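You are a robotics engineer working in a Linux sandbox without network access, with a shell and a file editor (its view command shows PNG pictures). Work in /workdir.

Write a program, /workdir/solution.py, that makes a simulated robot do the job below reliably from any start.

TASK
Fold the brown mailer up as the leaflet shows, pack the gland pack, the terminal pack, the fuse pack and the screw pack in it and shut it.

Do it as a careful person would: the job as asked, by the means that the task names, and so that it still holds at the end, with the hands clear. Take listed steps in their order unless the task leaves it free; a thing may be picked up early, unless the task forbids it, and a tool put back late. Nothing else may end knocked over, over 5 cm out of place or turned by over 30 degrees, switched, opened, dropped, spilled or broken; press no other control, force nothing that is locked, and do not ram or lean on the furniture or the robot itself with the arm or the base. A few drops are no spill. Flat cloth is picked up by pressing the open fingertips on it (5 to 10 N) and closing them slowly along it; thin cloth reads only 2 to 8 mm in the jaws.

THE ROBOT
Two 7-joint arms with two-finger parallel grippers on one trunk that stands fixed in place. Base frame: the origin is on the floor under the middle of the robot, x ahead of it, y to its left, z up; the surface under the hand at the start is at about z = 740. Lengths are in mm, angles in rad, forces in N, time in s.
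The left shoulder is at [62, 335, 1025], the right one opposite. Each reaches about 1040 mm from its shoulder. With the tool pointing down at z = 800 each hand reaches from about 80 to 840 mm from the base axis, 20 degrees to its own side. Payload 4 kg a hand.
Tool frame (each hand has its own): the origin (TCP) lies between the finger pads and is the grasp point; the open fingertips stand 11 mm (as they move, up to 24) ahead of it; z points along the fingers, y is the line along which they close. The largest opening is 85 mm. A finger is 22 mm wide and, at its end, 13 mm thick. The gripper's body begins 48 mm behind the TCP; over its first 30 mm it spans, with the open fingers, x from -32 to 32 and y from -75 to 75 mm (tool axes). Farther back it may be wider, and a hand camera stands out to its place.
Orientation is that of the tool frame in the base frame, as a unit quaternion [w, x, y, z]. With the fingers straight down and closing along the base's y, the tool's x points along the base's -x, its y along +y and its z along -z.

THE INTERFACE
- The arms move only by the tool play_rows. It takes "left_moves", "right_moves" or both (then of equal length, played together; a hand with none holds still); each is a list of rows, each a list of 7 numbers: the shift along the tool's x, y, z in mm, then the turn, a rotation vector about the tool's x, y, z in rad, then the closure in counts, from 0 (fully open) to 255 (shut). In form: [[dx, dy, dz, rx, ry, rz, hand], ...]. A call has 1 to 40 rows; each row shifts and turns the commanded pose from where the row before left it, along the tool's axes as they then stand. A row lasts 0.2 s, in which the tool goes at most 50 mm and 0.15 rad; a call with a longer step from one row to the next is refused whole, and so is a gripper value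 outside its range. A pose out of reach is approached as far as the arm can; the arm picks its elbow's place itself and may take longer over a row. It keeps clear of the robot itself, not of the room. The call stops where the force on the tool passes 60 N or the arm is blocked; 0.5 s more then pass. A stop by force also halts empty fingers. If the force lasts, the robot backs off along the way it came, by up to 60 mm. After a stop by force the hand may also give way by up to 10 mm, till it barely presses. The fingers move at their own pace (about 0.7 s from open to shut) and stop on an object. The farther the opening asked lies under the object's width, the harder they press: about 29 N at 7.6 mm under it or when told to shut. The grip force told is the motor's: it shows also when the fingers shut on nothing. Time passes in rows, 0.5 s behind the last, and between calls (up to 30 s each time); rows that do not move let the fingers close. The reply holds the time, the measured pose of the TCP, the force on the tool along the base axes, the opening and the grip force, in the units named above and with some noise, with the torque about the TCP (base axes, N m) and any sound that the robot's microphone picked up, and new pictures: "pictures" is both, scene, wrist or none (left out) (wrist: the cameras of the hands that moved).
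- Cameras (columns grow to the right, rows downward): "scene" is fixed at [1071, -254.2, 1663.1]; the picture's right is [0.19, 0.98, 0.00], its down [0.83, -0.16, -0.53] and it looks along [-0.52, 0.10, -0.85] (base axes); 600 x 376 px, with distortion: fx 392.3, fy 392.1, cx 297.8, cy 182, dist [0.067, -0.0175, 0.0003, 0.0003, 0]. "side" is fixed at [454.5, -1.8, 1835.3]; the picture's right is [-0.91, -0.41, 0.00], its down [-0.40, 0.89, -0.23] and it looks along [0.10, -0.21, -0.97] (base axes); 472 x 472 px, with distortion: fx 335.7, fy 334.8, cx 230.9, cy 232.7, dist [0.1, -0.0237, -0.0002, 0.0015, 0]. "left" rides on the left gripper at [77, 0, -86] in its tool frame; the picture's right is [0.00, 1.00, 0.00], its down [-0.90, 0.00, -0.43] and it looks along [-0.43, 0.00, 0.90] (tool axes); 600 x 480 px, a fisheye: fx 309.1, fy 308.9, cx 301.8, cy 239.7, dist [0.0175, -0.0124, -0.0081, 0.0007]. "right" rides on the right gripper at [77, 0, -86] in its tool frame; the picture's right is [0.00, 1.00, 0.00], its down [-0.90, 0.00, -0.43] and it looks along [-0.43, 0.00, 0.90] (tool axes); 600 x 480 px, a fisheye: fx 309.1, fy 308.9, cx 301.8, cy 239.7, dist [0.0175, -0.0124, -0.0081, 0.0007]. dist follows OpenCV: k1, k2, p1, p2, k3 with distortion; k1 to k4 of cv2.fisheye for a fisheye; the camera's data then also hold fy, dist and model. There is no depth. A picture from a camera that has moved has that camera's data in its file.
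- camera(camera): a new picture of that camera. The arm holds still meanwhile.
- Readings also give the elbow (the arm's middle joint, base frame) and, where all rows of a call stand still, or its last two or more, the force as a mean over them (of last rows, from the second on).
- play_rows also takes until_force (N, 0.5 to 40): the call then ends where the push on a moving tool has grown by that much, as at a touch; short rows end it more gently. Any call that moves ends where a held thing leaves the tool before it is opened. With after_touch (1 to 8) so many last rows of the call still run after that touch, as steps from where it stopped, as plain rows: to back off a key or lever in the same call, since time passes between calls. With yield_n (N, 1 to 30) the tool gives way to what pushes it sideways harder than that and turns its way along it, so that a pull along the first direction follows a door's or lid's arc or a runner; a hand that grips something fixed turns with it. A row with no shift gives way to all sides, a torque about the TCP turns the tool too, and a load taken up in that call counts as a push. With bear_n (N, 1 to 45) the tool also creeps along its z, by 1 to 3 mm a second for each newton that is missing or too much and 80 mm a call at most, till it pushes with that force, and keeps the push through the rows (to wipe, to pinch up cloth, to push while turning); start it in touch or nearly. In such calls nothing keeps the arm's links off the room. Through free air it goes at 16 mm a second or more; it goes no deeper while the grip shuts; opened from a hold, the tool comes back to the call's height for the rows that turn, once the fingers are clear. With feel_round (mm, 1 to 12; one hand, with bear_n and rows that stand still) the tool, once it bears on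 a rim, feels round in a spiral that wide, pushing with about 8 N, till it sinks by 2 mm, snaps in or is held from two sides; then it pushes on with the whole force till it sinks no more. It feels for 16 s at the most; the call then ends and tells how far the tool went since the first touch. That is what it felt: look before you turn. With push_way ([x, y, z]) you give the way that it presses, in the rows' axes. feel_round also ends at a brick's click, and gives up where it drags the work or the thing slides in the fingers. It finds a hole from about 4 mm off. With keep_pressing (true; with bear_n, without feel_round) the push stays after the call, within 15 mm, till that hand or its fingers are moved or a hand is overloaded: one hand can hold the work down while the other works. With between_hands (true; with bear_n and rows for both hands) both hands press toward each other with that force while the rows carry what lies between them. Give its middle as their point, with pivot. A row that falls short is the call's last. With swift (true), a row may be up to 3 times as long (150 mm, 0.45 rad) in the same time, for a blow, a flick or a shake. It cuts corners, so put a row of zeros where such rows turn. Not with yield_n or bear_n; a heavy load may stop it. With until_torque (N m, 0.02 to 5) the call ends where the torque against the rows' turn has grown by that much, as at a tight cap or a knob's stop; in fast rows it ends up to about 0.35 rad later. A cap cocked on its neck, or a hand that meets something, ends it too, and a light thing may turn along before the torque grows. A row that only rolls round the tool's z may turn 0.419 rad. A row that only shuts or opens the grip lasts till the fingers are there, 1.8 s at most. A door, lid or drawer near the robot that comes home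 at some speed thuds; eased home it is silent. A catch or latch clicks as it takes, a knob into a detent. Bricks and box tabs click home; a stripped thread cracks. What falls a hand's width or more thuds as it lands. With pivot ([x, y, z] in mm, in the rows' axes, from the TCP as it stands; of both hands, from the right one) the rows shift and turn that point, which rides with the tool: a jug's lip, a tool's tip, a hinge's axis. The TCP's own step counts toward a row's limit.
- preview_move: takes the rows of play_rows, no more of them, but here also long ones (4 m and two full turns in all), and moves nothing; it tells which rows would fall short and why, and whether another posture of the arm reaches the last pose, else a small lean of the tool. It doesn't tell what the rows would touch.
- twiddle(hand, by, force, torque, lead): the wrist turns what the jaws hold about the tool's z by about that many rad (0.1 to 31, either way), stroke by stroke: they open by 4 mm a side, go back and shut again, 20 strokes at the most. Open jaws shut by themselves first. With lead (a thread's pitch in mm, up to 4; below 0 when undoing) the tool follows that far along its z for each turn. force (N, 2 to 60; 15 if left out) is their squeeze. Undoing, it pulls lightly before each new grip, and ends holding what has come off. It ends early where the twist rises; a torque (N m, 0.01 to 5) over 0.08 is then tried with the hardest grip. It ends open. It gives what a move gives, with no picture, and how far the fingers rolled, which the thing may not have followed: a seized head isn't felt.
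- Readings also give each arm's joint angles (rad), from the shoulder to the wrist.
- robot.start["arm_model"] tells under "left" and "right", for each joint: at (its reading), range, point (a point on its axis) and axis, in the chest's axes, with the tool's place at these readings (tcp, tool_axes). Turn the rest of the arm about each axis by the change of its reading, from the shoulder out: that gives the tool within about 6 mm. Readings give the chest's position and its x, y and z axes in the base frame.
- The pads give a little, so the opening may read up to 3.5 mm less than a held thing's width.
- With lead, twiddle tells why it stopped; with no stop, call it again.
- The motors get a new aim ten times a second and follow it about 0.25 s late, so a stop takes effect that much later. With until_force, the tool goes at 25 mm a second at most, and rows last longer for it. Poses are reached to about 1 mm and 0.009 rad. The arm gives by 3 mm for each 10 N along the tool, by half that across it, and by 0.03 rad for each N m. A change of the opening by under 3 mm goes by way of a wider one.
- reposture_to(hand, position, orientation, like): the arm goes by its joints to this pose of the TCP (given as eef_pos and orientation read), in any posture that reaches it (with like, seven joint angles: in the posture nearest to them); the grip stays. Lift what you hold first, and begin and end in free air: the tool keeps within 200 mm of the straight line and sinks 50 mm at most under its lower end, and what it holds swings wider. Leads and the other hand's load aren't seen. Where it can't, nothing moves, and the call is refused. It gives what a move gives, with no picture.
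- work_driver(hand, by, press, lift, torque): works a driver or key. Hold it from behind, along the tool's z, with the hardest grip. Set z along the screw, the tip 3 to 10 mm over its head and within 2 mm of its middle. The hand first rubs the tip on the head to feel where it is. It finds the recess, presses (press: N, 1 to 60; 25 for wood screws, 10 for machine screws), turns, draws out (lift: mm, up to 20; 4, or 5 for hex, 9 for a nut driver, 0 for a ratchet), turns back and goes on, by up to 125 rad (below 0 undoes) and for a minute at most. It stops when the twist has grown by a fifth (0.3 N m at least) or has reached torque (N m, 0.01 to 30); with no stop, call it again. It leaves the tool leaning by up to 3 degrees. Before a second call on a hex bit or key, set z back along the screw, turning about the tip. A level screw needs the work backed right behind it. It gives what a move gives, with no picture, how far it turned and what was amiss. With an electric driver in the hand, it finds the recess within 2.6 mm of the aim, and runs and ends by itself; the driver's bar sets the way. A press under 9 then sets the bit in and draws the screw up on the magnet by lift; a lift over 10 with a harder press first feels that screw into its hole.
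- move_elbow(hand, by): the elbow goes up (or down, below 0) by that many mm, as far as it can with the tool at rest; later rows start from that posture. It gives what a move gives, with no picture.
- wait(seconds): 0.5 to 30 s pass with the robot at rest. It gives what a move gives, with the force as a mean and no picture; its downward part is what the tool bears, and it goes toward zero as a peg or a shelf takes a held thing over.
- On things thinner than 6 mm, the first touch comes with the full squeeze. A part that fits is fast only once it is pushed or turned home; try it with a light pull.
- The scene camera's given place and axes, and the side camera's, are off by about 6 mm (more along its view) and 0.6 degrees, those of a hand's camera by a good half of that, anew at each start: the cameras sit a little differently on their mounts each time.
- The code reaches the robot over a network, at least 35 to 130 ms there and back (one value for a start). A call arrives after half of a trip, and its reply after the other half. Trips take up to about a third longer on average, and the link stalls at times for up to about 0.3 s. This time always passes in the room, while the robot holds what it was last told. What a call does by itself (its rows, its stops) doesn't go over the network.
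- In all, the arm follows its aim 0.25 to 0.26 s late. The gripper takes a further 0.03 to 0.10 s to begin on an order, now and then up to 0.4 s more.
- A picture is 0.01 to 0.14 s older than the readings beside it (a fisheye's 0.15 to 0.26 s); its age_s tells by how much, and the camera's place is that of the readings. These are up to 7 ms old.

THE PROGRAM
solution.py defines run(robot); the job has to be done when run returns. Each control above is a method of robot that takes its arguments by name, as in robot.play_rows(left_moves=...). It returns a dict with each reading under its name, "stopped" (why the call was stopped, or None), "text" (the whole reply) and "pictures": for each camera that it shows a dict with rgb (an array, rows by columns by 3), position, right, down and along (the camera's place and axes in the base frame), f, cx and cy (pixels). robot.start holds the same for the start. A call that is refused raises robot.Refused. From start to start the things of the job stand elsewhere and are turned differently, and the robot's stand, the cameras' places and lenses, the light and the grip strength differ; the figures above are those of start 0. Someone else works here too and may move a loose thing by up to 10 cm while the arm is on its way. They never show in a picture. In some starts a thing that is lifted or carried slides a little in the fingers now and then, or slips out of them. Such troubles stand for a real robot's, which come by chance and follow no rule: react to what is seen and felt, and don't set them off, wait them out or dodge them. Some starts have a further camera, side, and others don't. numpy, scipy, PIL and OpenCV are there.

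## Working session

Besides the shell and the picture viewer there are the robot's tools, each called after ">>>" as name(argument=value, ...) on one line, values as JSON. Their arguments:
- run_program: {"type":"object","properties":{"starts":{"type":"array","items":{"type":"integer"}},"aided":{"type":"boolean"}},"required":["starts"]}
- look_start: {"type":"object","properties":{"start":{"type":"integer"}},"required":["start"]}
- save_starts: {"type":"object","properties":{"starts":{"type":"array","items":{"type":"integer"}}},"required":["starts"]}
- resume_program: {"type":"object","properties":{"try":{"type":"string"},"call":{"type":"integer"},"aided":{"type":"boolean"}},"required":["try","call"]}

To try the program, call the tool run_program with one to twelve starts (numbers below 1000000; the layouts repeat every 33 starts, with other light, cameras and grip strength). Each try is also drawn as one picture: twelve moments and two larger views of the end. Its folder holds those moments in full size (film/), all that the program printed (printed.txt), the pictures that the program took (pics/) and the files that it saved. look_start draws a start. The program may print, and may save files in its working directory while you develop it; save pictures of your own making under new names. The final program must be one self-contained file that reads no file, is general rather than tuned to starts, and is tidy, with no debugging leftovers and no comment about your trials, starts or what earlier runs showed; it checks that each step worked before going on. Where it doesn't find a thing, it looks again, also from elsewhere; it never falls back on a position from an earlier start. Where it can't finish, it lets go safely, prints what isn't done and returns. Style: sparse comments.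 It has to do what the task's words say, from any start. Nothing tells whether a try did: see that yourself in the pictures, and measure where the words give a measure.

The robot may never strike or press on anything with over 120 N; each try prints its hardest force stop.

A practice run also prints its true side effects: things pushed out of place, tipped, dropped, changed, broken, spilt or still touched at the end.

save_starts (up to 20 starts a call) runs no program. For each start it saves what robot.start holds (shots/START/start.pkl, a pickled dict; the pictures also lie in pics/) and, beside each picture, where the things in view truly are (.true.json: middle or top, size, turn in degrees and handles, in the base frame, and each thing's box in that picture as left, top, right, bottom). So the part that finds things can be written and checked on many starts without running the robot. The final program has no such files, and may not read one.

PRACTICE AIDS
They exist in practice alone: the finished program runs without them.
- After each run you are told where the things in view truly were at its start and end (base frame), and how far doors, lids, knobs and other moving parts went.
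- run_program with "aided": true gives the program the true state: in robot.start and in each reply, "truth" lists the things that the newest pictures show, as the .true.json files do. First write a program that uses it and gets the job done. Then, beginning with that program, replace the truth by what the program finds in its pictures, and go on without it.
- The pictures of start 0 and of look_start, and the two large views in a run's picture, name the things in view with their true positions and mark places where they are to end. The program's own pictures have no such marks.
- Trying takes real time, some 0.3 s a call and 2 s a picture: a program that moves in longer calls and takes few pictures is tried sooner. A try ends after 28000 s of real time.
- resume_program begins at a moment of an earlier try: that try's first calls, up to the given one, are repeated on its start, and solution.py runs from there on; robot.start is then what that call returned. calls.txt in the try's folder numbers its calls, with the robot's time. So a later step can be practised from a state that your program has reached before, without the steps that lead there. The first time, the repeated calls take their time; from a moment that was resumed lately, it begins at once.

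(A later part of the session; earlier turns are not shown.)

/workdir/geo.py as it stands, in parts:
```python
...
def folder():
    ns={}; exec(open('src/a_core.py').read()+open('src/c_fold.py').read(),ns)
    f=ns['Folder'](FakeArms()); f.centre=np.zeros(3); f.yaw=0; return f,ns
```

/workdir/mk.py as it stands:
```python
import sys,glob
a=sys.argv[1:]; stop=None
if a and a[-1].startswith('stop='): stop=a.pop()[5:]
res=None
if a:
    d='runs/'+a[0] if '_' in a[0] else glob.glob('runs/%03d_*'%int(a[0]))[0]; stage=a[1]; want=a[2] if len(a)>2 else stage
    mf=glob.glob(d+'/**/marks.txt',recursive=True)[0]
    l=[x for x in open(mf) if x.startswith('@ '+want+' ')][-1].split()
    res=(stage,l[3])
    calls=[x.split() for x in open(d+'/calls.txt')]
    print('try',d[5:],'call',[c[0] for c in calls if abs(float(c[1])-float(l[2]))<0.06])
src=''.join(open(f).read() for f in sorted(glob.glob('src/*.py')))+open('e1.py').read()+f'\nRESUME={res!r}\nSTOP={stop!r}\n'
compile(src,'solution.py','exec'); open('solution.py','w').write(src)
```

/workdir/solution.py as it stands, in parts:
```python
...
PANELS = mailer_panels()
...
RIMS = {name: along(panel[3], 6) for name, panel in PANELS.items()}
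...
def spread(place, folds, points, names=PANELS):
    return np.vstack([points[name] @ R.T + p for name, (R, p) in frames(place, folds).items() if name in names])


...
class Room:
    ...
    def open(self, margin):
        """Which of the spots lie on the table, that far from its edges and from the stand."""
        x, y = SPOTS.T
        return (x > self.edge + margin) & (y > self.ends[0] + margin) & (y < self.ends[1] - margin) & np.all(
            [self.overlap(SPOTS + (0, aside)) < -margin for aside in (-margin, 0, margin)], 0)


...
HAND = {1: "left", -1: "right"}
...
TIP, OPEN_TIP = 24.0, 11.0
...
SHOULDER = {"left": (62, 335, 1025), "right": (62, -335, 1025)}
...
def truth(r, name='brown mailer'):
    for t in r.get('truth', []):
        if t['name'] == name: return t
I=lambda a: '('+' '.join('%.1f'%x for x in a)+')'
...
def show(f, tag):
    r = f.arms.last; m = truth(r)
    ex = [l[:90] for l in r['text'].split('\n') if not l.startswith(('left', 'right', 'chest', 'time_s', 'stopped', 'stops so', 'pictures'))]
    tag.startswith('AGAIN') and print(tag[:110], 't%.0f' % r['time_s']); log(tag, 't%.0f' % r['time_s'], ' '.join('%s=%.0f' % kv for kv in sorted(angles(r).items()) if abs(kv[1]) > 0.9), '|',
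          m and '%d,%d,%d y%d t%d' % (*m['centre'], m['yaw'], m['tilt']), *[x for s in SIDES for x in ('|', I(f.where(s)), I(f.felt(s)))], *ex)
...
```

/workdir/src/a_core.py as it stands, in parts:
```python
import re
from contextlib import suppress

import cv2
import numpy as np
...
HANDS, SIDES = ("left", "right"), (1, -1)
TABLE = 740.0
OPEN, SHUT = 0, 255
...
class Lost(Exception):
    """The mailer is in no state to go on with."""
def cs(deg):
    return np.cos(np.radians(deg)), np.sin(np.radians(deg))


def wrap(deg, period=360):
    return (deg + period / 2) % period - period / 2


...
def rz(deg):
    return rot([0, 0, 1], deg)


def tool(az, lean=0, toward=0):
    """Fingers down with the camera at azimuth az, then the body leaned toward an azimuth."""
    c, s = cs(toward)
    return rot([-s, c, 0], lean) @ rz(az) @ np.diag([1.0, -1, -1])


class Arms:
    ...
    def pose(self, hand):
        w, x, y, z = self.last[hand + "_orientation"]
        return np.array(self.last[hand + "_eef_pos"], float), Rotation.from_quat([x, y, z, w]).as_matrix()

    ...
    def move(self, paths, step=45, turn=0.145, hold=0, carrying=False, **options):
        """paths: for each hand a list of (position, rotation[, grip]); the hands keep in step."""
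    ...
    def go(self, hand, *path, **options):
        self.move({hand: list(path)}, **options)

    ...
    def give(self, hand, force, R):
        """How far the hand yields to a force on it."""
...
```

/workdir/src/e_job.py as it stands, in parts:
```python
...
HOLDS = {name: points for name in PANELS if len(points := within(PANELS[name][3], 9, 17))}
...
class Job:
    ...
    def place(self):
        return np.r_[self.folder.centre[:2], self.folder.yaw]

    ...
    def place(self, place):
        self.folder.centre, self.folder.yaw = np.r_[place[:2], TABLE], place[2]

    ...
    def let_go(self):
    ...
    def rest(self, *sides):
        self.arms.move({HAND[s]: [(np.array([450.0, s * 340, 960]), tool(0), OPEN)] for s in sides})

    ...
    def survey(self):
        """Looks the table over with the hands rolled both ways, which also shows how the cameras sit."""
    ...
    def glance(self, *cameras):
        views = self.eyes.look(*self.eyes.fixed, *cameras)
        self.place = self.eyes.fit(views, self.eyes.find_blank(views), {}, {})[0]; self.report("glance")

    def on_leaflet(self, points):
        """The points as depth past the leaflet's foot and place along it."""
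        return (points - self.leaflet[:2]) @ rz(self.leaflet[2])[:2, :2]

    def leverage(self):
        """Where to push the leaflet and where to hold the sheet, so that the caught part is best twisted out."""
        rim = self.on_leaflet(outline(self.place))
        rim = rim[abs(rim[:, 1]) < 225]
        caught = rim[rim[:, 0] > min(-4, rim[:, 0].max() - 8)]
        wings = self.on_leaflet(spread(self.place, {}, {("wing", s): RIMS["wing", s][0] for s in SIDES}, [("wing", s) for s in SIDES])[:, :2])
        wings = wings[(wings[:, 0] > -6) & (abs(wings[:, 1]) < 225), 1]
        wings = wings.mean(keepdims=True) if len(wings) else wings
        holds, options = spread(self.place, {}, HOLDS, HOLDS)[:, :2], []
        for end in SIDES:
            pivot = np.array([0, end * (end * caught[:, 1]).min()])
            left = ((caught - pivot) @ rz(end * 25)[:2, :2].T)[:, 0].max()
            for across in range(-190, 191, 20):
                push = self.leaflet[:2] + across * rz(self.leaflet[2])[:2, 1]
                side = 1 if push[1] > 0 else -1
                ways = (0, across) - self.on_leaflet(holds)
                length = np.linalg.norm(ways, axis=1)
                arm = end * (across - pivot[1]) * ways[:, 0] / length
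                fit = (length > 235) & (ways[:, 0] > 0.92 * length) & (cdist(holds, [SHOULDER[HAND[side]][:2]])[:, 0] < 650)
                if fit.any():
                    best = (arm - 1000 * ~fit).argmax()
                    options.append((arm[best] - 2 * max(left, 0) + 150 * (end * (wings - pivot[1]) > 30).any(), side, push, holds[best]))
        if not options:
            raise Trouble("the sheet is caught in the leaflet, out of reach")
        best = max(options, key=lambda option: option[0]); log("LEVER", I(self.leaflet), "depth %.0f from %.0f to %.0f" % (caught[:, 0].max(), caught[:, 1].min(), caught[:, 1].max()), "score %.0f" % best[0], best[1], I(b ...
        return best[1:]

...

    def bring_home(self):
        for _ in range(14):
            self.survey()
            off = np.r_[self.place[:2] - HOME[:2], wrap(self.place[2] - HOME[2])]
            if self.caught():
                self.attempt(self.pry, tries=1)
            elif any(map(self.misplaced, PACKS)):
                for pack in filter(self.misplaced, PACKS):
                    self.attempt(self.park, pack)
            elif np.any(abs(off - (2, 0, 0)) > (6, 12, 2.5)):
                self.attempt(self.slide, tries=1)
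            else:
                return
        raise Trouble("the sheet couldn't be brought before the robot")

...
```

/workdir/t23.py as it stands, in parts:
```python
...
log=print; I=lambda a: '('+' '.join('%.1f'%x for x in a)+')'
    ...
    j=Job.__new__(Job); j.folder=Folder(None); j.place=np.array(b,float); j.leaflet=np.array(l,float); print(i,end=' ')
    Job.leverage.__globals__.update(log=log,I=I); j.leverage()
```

```bash
cd /workdir; for d in runs/074_*; do echo == $d; f=$(find $d -name log.txt); grep -E "^push|DEPTH|LEVER|AGAIN|TROUBLE" $f | cut -c1-110 | uniq -w 12 | awk '!/^push/ || ($5!~/^\(-?[01]\./)' | awk 'NR<=42' ; done; tail -n 2000 runs/074_start30/log.txt | awk 'NR%400==0' | cut -c1-110;  grep DEPTH runs/074_start30/log.txt runs/074_start17/log.txt
```

```text
== runs/074_start17
DEPTH 42 (797.4 22.5 8.7) (536.0 6.0 308.0)
DEPTH 39 (797.4 22.5 8.7) (531.7 5.5 307.7)
LEVER (797.4 22.5 8.7) depth 39 from 1 to 173 score 492 -1 (826.1 -165.3) (544.3 -162.9)
push 4 at -31 (-5.7 1.8 4.1) (3.0 -1.8 13.7) ([511.0, 14.0, 742.0], -52.0)
push 10 at -25 (-14.3 0.6 5.2) (7.5 -2.3 16.1) ([516.0, 15.0, 742.0], -53.0)
push 18 at -23 (-22.4 1.4 9.5) (11.6 -3.0 25.9) ([518.0, 15.0, 742.0], -53.0)
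push 26 at -20 (-25.5 0.5 11.7) (14.4 -3.6 32.3) ([519.0, 15.0, 742.0], -53.0)
push 30 at -19 (-28.9 1.0 11.4) (16.4 -3.6 33.7) ([519.0, 15.0, 742.0], -53.0)
push 33 at -16 (-28.4 0.0 12.2) (19.2 -3.2 37.4) ([520.0, 15.0, 742.0], -53.0)
push 32 at -15 (-29.2 0.9 13.0) (19.3 -2.6 37.0) ([520.0, 15.0, 742.0], -53.0)
push 33 at -13 (-29.2 -0.6 12.9) (18.9 -3.2 36.7) ([521.0, 15.0, 742.0], -53.0)
push 36 at -9 (-30.9 -0.5 12.8) (19.2 -3.6 37.9) ([521.0, 15.0, 742.0], -54.0)
push 35 at -7 (-29.5 0.5 13.0) (19.0 -2.6 38.5) ([522.0, 15.0, 742.0], -54.0)
push 34 at -6 (-27.7 -1.3 11.8) (17.9 -4.2 39.0) ([522.0, 15.0, 742.0], -54.0)
push 32 at -4 (-27.9 -0.1 10.5) (18.4 -3.0 35.6) ([522.0, 15.0, 741.0], -54.0)
push 31 at 2 (-20.5 -3.5 10.2) (16.9 -2.8 37.5) ([522.0, 15.0, 742.0], -54.0)
push 24 at 8 (-18.2 -2.9 8.1) (15.2 -0.8 30.8) ([522.0, 15.0, 742.0], -54.0)
push 22 at 13 (-18.2 -1.1 8.2) (13.8 0.5 30.0) ([523.0, 15.0, 742.0], -54.0)
push 24 at 24 (-20.2 -0.1 9.5) (14.6 -0.4 28.1) ([524.0, 16.0, 742.0], -54.0)
push 25 at 35 (-20.9 -0.7 9.3) (15.9 -0.8 30.3) ([525.0, 16.0, 742.0], -55.0)
push 25 at 40 (-21.0 -0.6 10.2) (13.6 -1.4 31.1) ([526.0, 16.0, 742.0], -55.0)
push 27 at 51 (-24.2 0.3 9.5) (14.7 -1.5 31.6) ([527.0, 16.0, 742.0], -55.0)
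push 28 at 56 (-22.1 -0.5 8.9) (16.3 -2.8 34.6) ([528.0, 16.0, 742.0], -56.0)
push 26 at 60 (-24.8 0.7 11.1) (13.6 -1.1 33.0) ([529.0, 16.0, 742.0], -56.0)
push 29 at 65 (-24.1 -0.1 10.6) (17.0 -0.8 33.0) ([530.0, 16.0, 742.0], -56.0)
push 28 at 69 (-25.8 -0.7 11.5) (16.9 -1.6 31.6) ([530.0, 16.0, 742.0], -56.0)
push 30 at 73 (-26.0 0.8 11.4) (17.6 -1.1 34.1) ([531.0, 16.0, 742.0], -56.0)
push 32 at 81 (-28.0 -0.3 11.6) (19.3 -1.8 35.6) ([533.0, 16.0, 742.0], -57.0)
push 34 at 89 (-30.9 -0.8 13.8) (19.0 -2.0 37.8) ([535.0, 16.0, 742.0], -57.0)
push 35 at 95 (-33.5 0.4 14.0) (20.4 -0.4 40.9) ([536.0, 16.0, 742.0], -58.0)
push 37 at 107 (-26.2 -2.2 12.3) (20.7 -1.2 39.7) ([539.0, 16.0, 742.0], -58.0)
push 30 at 110 (-17.6 -3.7 10.9) (19.3 0.0 36.5) ([539.0, 16.0, 742.0], -58.0)
push 22 at 111 (-12.5 -3.5 7.3) (15.0 -1.6 27.3) ([538.0, 16.0, 742.0], -58.0)
push 16 at 113 (-9.9 -3.4 6.6) (11.9 -0.4 26.6) ([538.0, 16.0, 742.0], -58.0)
push 14 at 113 (-6.1 -3.4 5.0) (11.3 0.1 23.3) ([538.0, 16.0, 742.0], -58.0)
push 10 at 114 (-6.1 -2.7 5.5) (8.9 1.4 19.2) ([537.0, 16.0, 742.0], -58.0)
push 7 at 115 (-5.5 -0.8 5.4) (8.8 -0.1 18.8) ([537.0, 16.0, 742.0], -57.0)
push 9 at 115 (-4.8 -1.0 4.4) (8.6 -1.5 19.0) ([537.0, 16.0, 742.0], -57.0)
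push 8 at 115 (-3.6 -0.3 3.3) (7.0 -0.2 17.9) ([536.0, 16.0, 742.0], -57.0)
push 7 at 115 (-4.2 0.1 4.0) (8.6 0.1 15.7) ([536.0, 16.0, 742.0], -57.0)
push 8 at 115 (-3.5 -1.9 4.1) (7.3 0.0 17.9) ([536.0, 16.0, 742.0], -57.0)
push 7 at 115 (-2.3 -0.9 3.2) (6.5 -0.5 19.0) ([536.0, 16.0, 742.0], -57.0)
== runs/074_start2
DEPTH 13 (809.4 81.0 0.0) (554.0 -42.0 316.0)
DEPTH 17 (809.4 81.0 0.0) (554.3 -39.9 314.7)
LEVER (809.4 81.0 0.0) depth 17 from -72 to 58 score 383 -1 (809.4 -109.0) (489.5 -109.5)
push 6 at 6 (-7.2 0.1 3.5) (-0.2 -2.3 21.4) ([557.0, -41.0, 743.0], -43.0)
push 11 at 16 (-9.8 -0.5 4.7) (3.1 1.1 16.4) ([565.0, -43.0, 742.0], -43.0)
push 14 at 26 (-12.1 -0.5 5.7) (4.2 -0.4 19.8) ([572.0, -44.0, 742.0], -43.0)
push 16 at 34 (-16.6 1.4 8.7) (4.7 -0.2 22.4) ([577.0, -45.0, 742.0], -42.0)
DEPTH -33 (888.0 86.2 14.5) (578.0 -42.0 316.0)
DEPTH -37 (888.0 86.2 14.5) (577.3 -44.7 317.9)
== runs/074_start27
DEPTH 65 (787.0 -88.5 1.5) (542.0 -60.0 272.0)
DEPTH 66 (787.0 -88.5 1.5) (542.7 -57.5 270.4)
LEVER (787.0 -88.5 1.5) depth 66 from -59 to 138 score 389 -1 (792.0 -278.4) (506.1 -271.9)
push 4 at 17 (-10.1 1.6 0.6) (4.0 -0.4 12.4) ([545.0, -60.0, 742.0], -88.0)
push 14 at 21 (-19.9 3.0 3.0) (11.1 -1.3 20.2) ([549.0, -61.0, 742.0], -88.0)
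push 24 at 21 (-27.3 3.0 4.5) (15.7 -1.6 27.9) ([549.0, -61.0, 742.0], -88.0)
push 31 at 22 (-30.4 2.1 7.4) (19.1 -2.3 33.0) ([549.0, -61.0, 742.0], -88.0)
push 34 at 22 (-31.8 3.3 7.0) (19.8 -2.8 36.8) ([549.0, -61.0, 742.0], -88.0)
push 36 at 22 (-34.7 3.8 7.5) (20.8 -1.2 35.6) ([549.0, -61.0, 742.0], -88.0)
push 37 at 22 (-34.1 3.8 8.6) (20.3 -1.6 38.9) ([549.0, -61.0, 742.0], -88.0)
DEPTH 51 (801.6 -84.0 2.7) (542.0 -60.0 272.0)
DEPTH 52 (801.6 -84.0 2.7) (542.6 -59.6 271.6)
LEVER (801.6 -84.0 2.7) depth 52 from -57 to 120 score 231 -1 (810.6 -273.8) (510.5 -274.7)
push 4 at 3 (-10.6 0.2 1.6) (4.8 -1.7 11.4) ([548.0, -60.0, 742.0], -88.0)
push 15 at 4 (-18.7 1.4 3.5) (10.5 0.3 19.8) ([549.0, -61.0, 742.0], -88.0)
push 23 at 5 (-25.2 2.1 5.8) (12.3 -2.4 28.3) ([549.0, -61.0, 742.0], -88.0)
push 29 at 5 (-28.4 1.7 6.6) (16.2 -0.4 36.3) ([550.0, -61.0, 742.0], -88.0)
push 32 at 5 (-30.0 1.6 8.0) (19.0 -0.4 36.6) ([550.0, -61.0, 742.0], -88.0)
push 34 at 5 (-31.3 2.1 8.2) (18.5 -0.7 38.3) ([550.0, -61.0, 742.0], -88.0)
push 35 at 5 (-32.6 3.5 9.4) (21.0 -0.1 37.4) ([550.0, -61.0, 742.0], -88.0)
push 37 at 5 (-35.3 3.9 9.1) (21.4 0.6 37.6) ([550.0, -61.0, 742.0], -88.0)
push 37 at 6 (-34.9 3.9 10.5) (20.6 -0.2 39.7) ([550.0, -61.0, 742.0], -88.0)
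DEPTH 50 (803.0 -81.0 3.0) (542.0 -60.0 272.0)
DEPTH 51 (803.0 -81.0 3.0) (543.3 -59.8 272.0)
== runs/074_start30
DEPTH 52 (855.0 -33.8 -5.2) (584.0 -102.0 252.0)
DEPTH 48 (855.0 -33.8 -5.2) (579.6 -106.0 252.5)
LEVER (855.0 -33.8 -5.2) depth 48 from -215 to -65 score 351 1 (872.2 155.5) (607.8 109.5)
push 4 at 4 (-5.7 -3.0 1.8) (-1.5 -0.2 15.2) ([580.0, -104.0, 742.0], -107.0)
push 10 at 11 (-14.9 -3.6 5.6) (9.6 0.4 16.0) ([586.0, -103.0, 742.0], -106.0)
push 19 at 16 (-22.0 -3.9 7.5) (14.1 1.2 23.7) ([589.0, -102.0, 742.0], -106.0)
push 26 at 20 (-25.3 -5.3 10.3) (15.7 3.2 30.7) ([591.0, -102.0, 742.0], -106.0)
push 30 at 24 (-30.4 -5.8 12.8) (17.2 3.3 32.4) ([592.0, -102.0, 742.0], -105.0)
AGAIN stopped in row 2 (left hand): the arm was blocked; the commanded pose is now the measured one t46  | 595
DEPTH 44 (879.0 -28.5 -7.2) (596.0 -102.0 252.0)
DEPTH 45 (879.0 -28.5 -7.2) (596.9 -102.2 253.3)
LEVER (879.0 -28.5 -7.2) depth 45 from -213 to -66 score 341 1 (902.8 160.0) (621.9 113.7)
push 4 at 6 (-8.9 -1.9 2.9) (4.0 0.3 10.1) ([601.0, -99.0, 742.0], -106.0)
push 13 at 13 (-16.8 -2.8 5.6) (10.8 1.0 16.1) ([607.0, -97.0, 742.0], -106.0)
push 21 at 21 (-23.0 -2.8 8.6) (14.1 1.4 22.6) ([613.0, -97.0, 742.0], -105.0)
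push 27 at 26 (-27.5 -4.2 9.7) (16.8 2.0 27.7) ([615.0, -96.0, 742.0], -105.0)
push 32 at 28 (-19.8 0.9 7.7) (18.1 4.1 32.2) ([616.0, -96.0, 742.0], -105.0)
push 23 at 29 (-13.5 2.2 6.2) (13.3 2.8 27.3) ([616.0, -96.0, 742.0], -105.0)
push 17 at 30 (-8.4 3.2 3.3) (10.7 2.7 20.8) ([615.0, -96.0, 742.0], -105.0)
push 12 at 31 (-7.7 2.4 2.0) (8.2 1.4 18.0) ([615.0, -96.0, 742.0], -105.0)
push 11 at 31 (-6.4 1.5 3.2) (7.5 1.1 15.6) ([615.0, -96.0, 742.0], -105.0)
push 10 at 32 (-6.1 1.5 2.9) (8.1 2.1 16.8) ([614.0, -96.0, 742.0], -105.0)
push 9 at 32 (-4.0 1.7 2.2) (6.6 2.6 14.3) ([614.0, -96.0, 742.0], -105.0)
push 8 at 33 (-2.9 1.7 1.2) (6.1 1.8 14.6) ([614.0, -96.0, 742.0], -105.0)
push 7 at 33 (-2.5 2.3 2.2) (6.7 0.9 11.9) ([614.0, -96.0, 742.0], -105.0)
push 6 at 33 (-2.6 2.0 1.4) (5.5 0.5 12.7) ([614.0, -97.0, 742.0], -105.0)
push 7 at 33 (-3.1 1.6 2.2) (5.9 1.4 12.7) ([613.0, -97.0, 742.0], -106.0)
push 6 at 33 (-2.2 1.0 1.3) (5.7 1.3 12.2) ([613.0, -97.0, 742.0], -106.0)
push 5 at 33 (-2.0 2.2 2.8) (5.6 -0.4 11.1) ([613.0, -97.0, 742.0], -106.0)
push 6 at 34 (-2.4 1.4 2.2) (4.8 0.6 11.4) ([613.0, -97.0, 742.0], -106.0)
push 6 at 33 (-2.8 1.1 1.2) (5.3 0.5 13.4) ([613.0, -97.0, 742.0], -106.0)
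push 5 at 33 (-2.4 1.5 1.9) (5.8 0.8 10.3) ([613.0, -97.0, 742.0], -106.0)
push 5 at 34 (-2.2 1.9 2.8) (5.5 0.8 11.8) ([613.0, -97.0, 742.0], -106.0)
push 6 at 34 (-2.0 0.8 2.6) (6.4 0.1 12.7) ([613.0, -97.0, 742.0], -106.0)
push 5 at 34 (-2.0 2.3 1.9) (6.5 0.5 11.9) ([613.0, -97.0, 742.0], -106.0)
push 6 at 34 (-2.7 0.5 2.9) (6.0 0.2 11.6) ([613.0, -97.0, 742.0], -106.0)
push 7 at 34 (-2.5 1.6 3.0) (5.4 -0.9 12.1) ([613.0, -97.0, 742.0], -106.0)
push 6 at 34 (-3.6 0.4 1.6) (5.3 0.4 11.5) ([612.0, -97.0, 742.0], -106.0)
push 7 at 34 (-2.8 2.0 2.2) (5.9 0.5 13.1) ([612.0, -97.0, 742.0], -106.0)
push 5 at 35 (-2.6 1.6 2.9) (3.5 1.0 12.1) ([612.0, -97.0, 742.0], -106.0)
push 6 at 35 (-2.2 1.3 2.8) (3.7 2.1 13.7) ([612.0, -97.0, 742.0], -106.0)
push 5 at 35 (-2.1 0.2 1.5) (3.3 1.1 12.8) ([612.0, -97.0, 742.0], -106.0)
push 4 at 35 (-0.8 -0.2 0.3) (0.3 0.8 45.0) ([601.0, -104.0, 742.0], -107.0)
push 5 at 35 (-0.4 -1.3 -0.7) (1.3 0.3 46.2) ([600.0, -104.0, 742.0], -107.0)
push 5 at 35 (0.9 0.3 -0.4) (-0.2 0.1 48.5) ([598.0, -104.0, 743.0], -107.0)
push 4 at 35 (0.4 -0.1 -0.5) (-0.1 1.1 51.4) ([596.0, -104.0, 743.0], -108.0)
DEPTH 23 (908.9 -30.0 -11.7) (595.4 -102.9 250.1)
runs/074_start30/log.txt:DEPTH 52 (855.0 -33.8 -5.2) (584.0 -102.0 252.0)
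runs/074_start30/log.txt:DEPTH 48 (855.0 -33.8 -5.2) (579.6 -106.0 252.5)
runs/074_start30/log.txt:DEPTH 44 (879.0 -28.5 -7.2) (596.0 -102.0 252.0)
runs/074_start30/log.txt:DEPTH 45 (879.0 -28.5 -7.2) (596.9 -102.2 253.3)
runs/074_start30/log.txt:DEPTH 22 (908.9 -30.0 -11.7) (596.0 -102.0 252.0)
runs/074_start30/log.txt:DEPTH 23 (908.9 -30.0 -11.7) (595.4 -102.9 250.1)
runs/074_start30/log.txt:DEPTH 23 (908.9 -30.0 -11.7) (595.4 -102.9 250.1)
runs/074_start17/log.txt:DEPTH 42 (797.4 22.5 8.7) (536.0 6.0 308.0)
runs/074_start17/log.txt:DEPTH 39 (797.4 22.5 8.7) (531.7 5.5 307.7)
runs/074_start17/log.txt:DEPTH 19 (845.5 45.0 24.0) (530.0 24.0 304.0)
runs/074_start17/log.txt:DEPTH 15 (845.5 45.0 24.0) (528.2 18.3 305.3)
runs/074_start17/log.txt:DEPTH -71 (898.5 80.2 17.0) (518.0 12.0 308.0)
runs/074_start17/log.txt:DEPTH -72 (898.5 80.2 17.0) (518.1 10.9 309.5)
runs/074_start17/log.txt:DEPTH -72 (898.5 80.2 17.0) (518.1 10.9 309.5)
```

```bash
cd /workdir
python3 - <<'EOF'
s=open('src/e_job.py').read()
a=s.index("    def leverage(self)"); b=s.index("    def bring_home")
s=s[:a]+'''    def leverage(self, straight):
        """Where to hold the sheet and where to push the leaflet, so that the caught part is twisted out, or drawn straight.
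        Gives the holding hand's side, the two places and the length of the push."""
        def caught_of(names, slack):
            rim = self.on_leaflet(spread(self.place, {}, {name: RIMS[name][0] for name in names}, names)[:, :2])
            return rim[(abs(rim[:, 1]) < 225) & (rim[:, 0] > -slack)]

        def wrist(side, points, azimuth, length):
            return np.linalg.norm(points + length * np.transpose(cs(azimuth)) - SHOULDER[HAND[side]][:2], axis=1)

        caught, wings = caught_of(PANELS, 14), caught_of([("wing", s) for s in SIDES], 6)
        caught = caught[caught[:, 0] > min(-4, caught[:, 0].max() - 8)]
        holds, options = spread(self.place, {}, HOLDS, HOLDS)[:, :2], []
        for end, across, side in product(SIDES, range(-198, 199, 18), SIDES):
            pivot, push = end * (end * caught[:, 1]).min(), self.leaflet[:2] + across * rz(self.leaflet[2])[:2, 1]
            length, heading = np.linalg.norm(push - holds, axis=1), np.degrees(np.arctan2(*(push - holds).T[::-1]))
            slant, _ = cs(heading - self.leaflet[2])
            stroke = np.clip(738 - wrist(-side, push, heading + 180 + side * 30, 257), 0, 125)
            gain = end * (across - pivot) * slant - 2 * ((caught - (0, pivot)) @ rz(end * 25)[:2, :2].T)[:, 0].max()
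            gain += 150 * (len(wings) and end * (wings[:, 1].mean() - pivot) > 30)
            if straight:
                gain = 300 * slant - 2 * abs(across - caught[:, 1].mean())
            fit = (length > 245) & (slant > 0.92) & (stroke > 25) & (wrist(side, holds, heading + side * 45, 85) < 705)
            options += [(score, side, hold, push, way) for score, hold, way in zip((gain + 0.8 * stroke)[fit], holds[fit], stroke[fit])]
        if not options:
            raise Lost("the sheet is caught in the leaflet, out of reach")
        best = max(options, key=lambda option: option[0]); log("LEVER", I(self.leaflet), "depth %.0f from %.0f to %.0f" % (caught[:, 0].max(), caught[:, 1].min(), caught[:, 1].max()), "score %.0f" % best[0], best[1], I(best[2]), I(best[3]), round(best[4]))
        return best[1:]

    def pry(self, straight):
        """Holds the sheet down and pushes the leaflet away from it, with no more force than it takes."""
        arms, (side, hold, push, stroke) = self.arms, self.leverage(straight)
        holder, pusher, heading = HAND[side], HAND[-side], np.degrees(np.arctan2(*(push - hold)[::-1]))
        way, aside = rz(heading)[:, 0], -side * rz(heading)[:, 1]

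        def holding(height, force=(0, 0, 0)):
            R = tool(heading + side * 50, 16, heading + side * 45)
            return np.r_[hold, TABLE + height] - R @ (11, 0, TIP) + arms.give(holder, np.array(force), R), R, SHUT

        def pushing(by, height=28, force=0, out=0):
            R = tool(heading + side * 25, 56, heading + 180 + side * 30)
            return np.r_[push, TABLE + height] + by * way + out * aside - R[:, 2] * TIP + arms.give(pusher, force * (way - (0, 0, 0.35)), R), R, SHUT

        arms.move({holder: [holding(110)], pusher: [(np.array([540.0, push[1] - side * 250, 980]), tool(0), OPEN)]}, hold=1)
        (x, y, yaw), before = self.place, self.on_leaflet(self.place[:2])
        self.glance(*HANDS)
        hold, push = (self.place[:2] + rz(self.place[2] - yaw)[:2, :2] @ (point - (x, y)) for point in (hold, push))
        arms.go(holder, holding(15))
        arms.go(holder, holding(4, (0, 0, -15)), step=10, hold=1); self.folder.show("held")
        arms.go(pusher, pushing(-60, 110, out=60), pushing(-35))
        gone, force = -35, 0
        for _ in range(36):
            want = min(force + 6, 46)
            load = -0.55 * want * way - (0, 0, min(13 + want, 55))
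            arms.move({holder: [holding(4, load)], pusher: [pushing(min(gone + np.interp(force, (4, 38), (10, 2)), stroke + 5), force=want)]}, step=5, hold=1)
            force, gone = max(0, -way @ arms.force(pusher)), way @ (arms.pose(pusher)[0] - pushing(0)[0])
            log("push %.0f at %.0f" % (want, gone), I(arms.force(pusher)), I(arms.force(holder)), truth(arms.last) and (truth(arms.last)["centre"], truth(arms.last)["yaw"]))
            if gone > stroke - 0.4 * force:
                break
        arms.move({holder: [holding(4, (0, 0, -15))], pusher: [pushing(gone - 20, 35), pushing(gone - 30, 90), pushing(-60, 120, out=90)]}, step=30)
        self.rest(-side)
        arms.go(holder, holding(8), holding(120))

'''+s[b:]
s=s.replace("        (x, y, yaw), before = self.place, self.on_leaflet(self.place[:2])\n","        x, y, yaw = self.place\n")
open('src/e_job.py','w').write(s)
s=open('src/a_core.py').read().replace("from contextlib import suppress\n","from contextlib import suppress\nfrom itertools import product\n"); open('src/a_core.py','w').write(s)
EOF
sed -i 's/j.leverage()/j.leverage(False); i in (1,28) and j.leverage(True)/' t23.py; python3 t23.py
cat > e1.py <<'EOF'
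def test(j):
    for k in range(3):
        j.survey()
        if not j.caught() or k == 2: break
        try: j.pry(abs(wrap(j.place[2])) < 30)
        except Trouble as t: j.folder.show('AGAIN '+str(t)); j.let_go()
    print('free' if not j.caught() else 'caught', k)
STAGES=[('unwind',Job.unwind),('test',test)]
EOF
python3 mk.py; grep -n "while" solution.py
```

```text
2 LEVER (811.0 82.0 0.0) depth 12 from -69 to 60 score 504 1 (490.9 -113.1) (811.0 -116.0) 125
6 LEVER (859.0 55.0 7.0) depth 23 from -87 to 57 score 525 -1 (509.9 175.7) (834.9 251.5) 125
17 LEVER (797.0 22.0 9.0) depth 44 from -0 to 196 score 627 1 (549.5 -162.4) (828.0 -173.6) 125
1 LEVER (780.0 -20.0 10.0) depth 38 from -123 to -2 score 361 1 (498.6 129.0) (745.6 175.0) 125
LEVER (780.0 -20.0 10.0) depth 38 from -123 to -2 score 383 1 (389.6 -161.8) (792.5 -90.9) 125
27 LEVER (788.0 -90.0 2.0) depth 64 from -62 to 139 score 483 1 (454.0 -204.2) (794.9 -287.9) 125
28 LEVER (808.0 5.0 10.0) depth 10 from -222 to -167 score 392 -1 (537.2 -59.7) (792.4 93.6) 125
LEVER (808.0 5.0 10.0) depth 10 from -222 to -167 score 389 1 (475.8 -254.2) (842.4 -190.0) 125
30 LEVER (855.0 -34.0 -5.0) depth 52 from -219 to -56 score 593 -1 (537.7 56.5) (872.3 163.2) 125
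23 LEVER (745.0 -140.0 -12.0) depth 65 from 5 to 223 score 607 1 (463.6 -207.5) (707.6 -316.1) 125
82:        while plan:
479:        """The pose that has the tool's point `of` at `point` while it pushes with a force."""
```

```bash
cd /workdir; ls; wc -l src/*.py e1.py e_main.py mk.py; cat mk.py; cat e1.py; cat e_main.py
```

```text
cam.py
dev.py
e1.py
e_main.py
fitc.py
geo.py
kin.py
lib.py
lib0.py
lm
mk.py
pics
runs
sheet.py
shots
solution.py
src
src_059
src_067
src_070
src_071
src_072
src_073pre
start0
t10.py
t11.py
t12.py
t13.py
t14.py
t15.py
t16.py
t17.py
t18.py
t19.py
t2.py
t20.py
t21.py
t22.py
t23.py
t24.py
t3.py
t4.py
t5.py
t6.py
t7.py
t8.py
t9.py
tr.py
v
  134 src/a_core.py
  319 src/b_see.py
  321 src/c_fold.py
   64 src/d_pack.py
  413 src/e_job.py
   62 src/z_dev.py
    8 e1.py
    2 e_main.py
   13 mk.py
 1336 total
import sys,glob
a=sys.argv[1:]; stop=None
if a and a[-1].startswith('stop='): stop=a.pop()[5:]
res=None
if a:
    d='runs/'+a[0] if '_' in a[0] else glob.glob('runs/%03d_*'%int(a[0]))[0]; stage=a[1]; want=a[2] if len(a)>2 else stage
    mf=glob.glob(d+'/**/marks.txt',recursive=True)[0]
    l=[x for x in open(mf) if x.startswith('@ '+want+' ')][-1].split()
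    res=(stage,l[3])
    calls=[x.split() for x in open(d+'/calls.txt')]
    print('try',d[5:],'call',[c[0] for c in calls if abs(float(c[1])-float(l[2]))<0.06])
src=''.join(open(f).read() for f in sorted(glob.glob('src/*.py')))+open('e1.py').read()+f'\nRESUME={res!r}\nSTOP={stop!r}\n'
compile(src,'solution.py','exec'); open('solution.py','w').write(src)
def test(j):
    for k in range(3):
        j.survey()
        if not j.caught() or k == 2: break
        try: j.pry(abs(wrap(j.place[2])) < 30)
        except Trouble as t: j.folder.show('AGAIN '+str(t)); j.let_go()
    print('free' if not j.caught() else 'caught', k)
STAGES=[('unwind',Job.unwind),('test',test)]
STAGES=[('unwind',Job.unwind),('home',Job.bring_home),('front',Job.raise_front),('back',Job.raise_back),('ears1',lambda j:j.fold_ears(1)),('ears2',lambda j:j.fold_ears(-1)),
('side1',lambda j:j.roll_side(-1)),('side2',lambda j:j.roll_side(1)),('fill',Job.fill),('wings',Job.fold_wings),('shut',Job.shut)]
```

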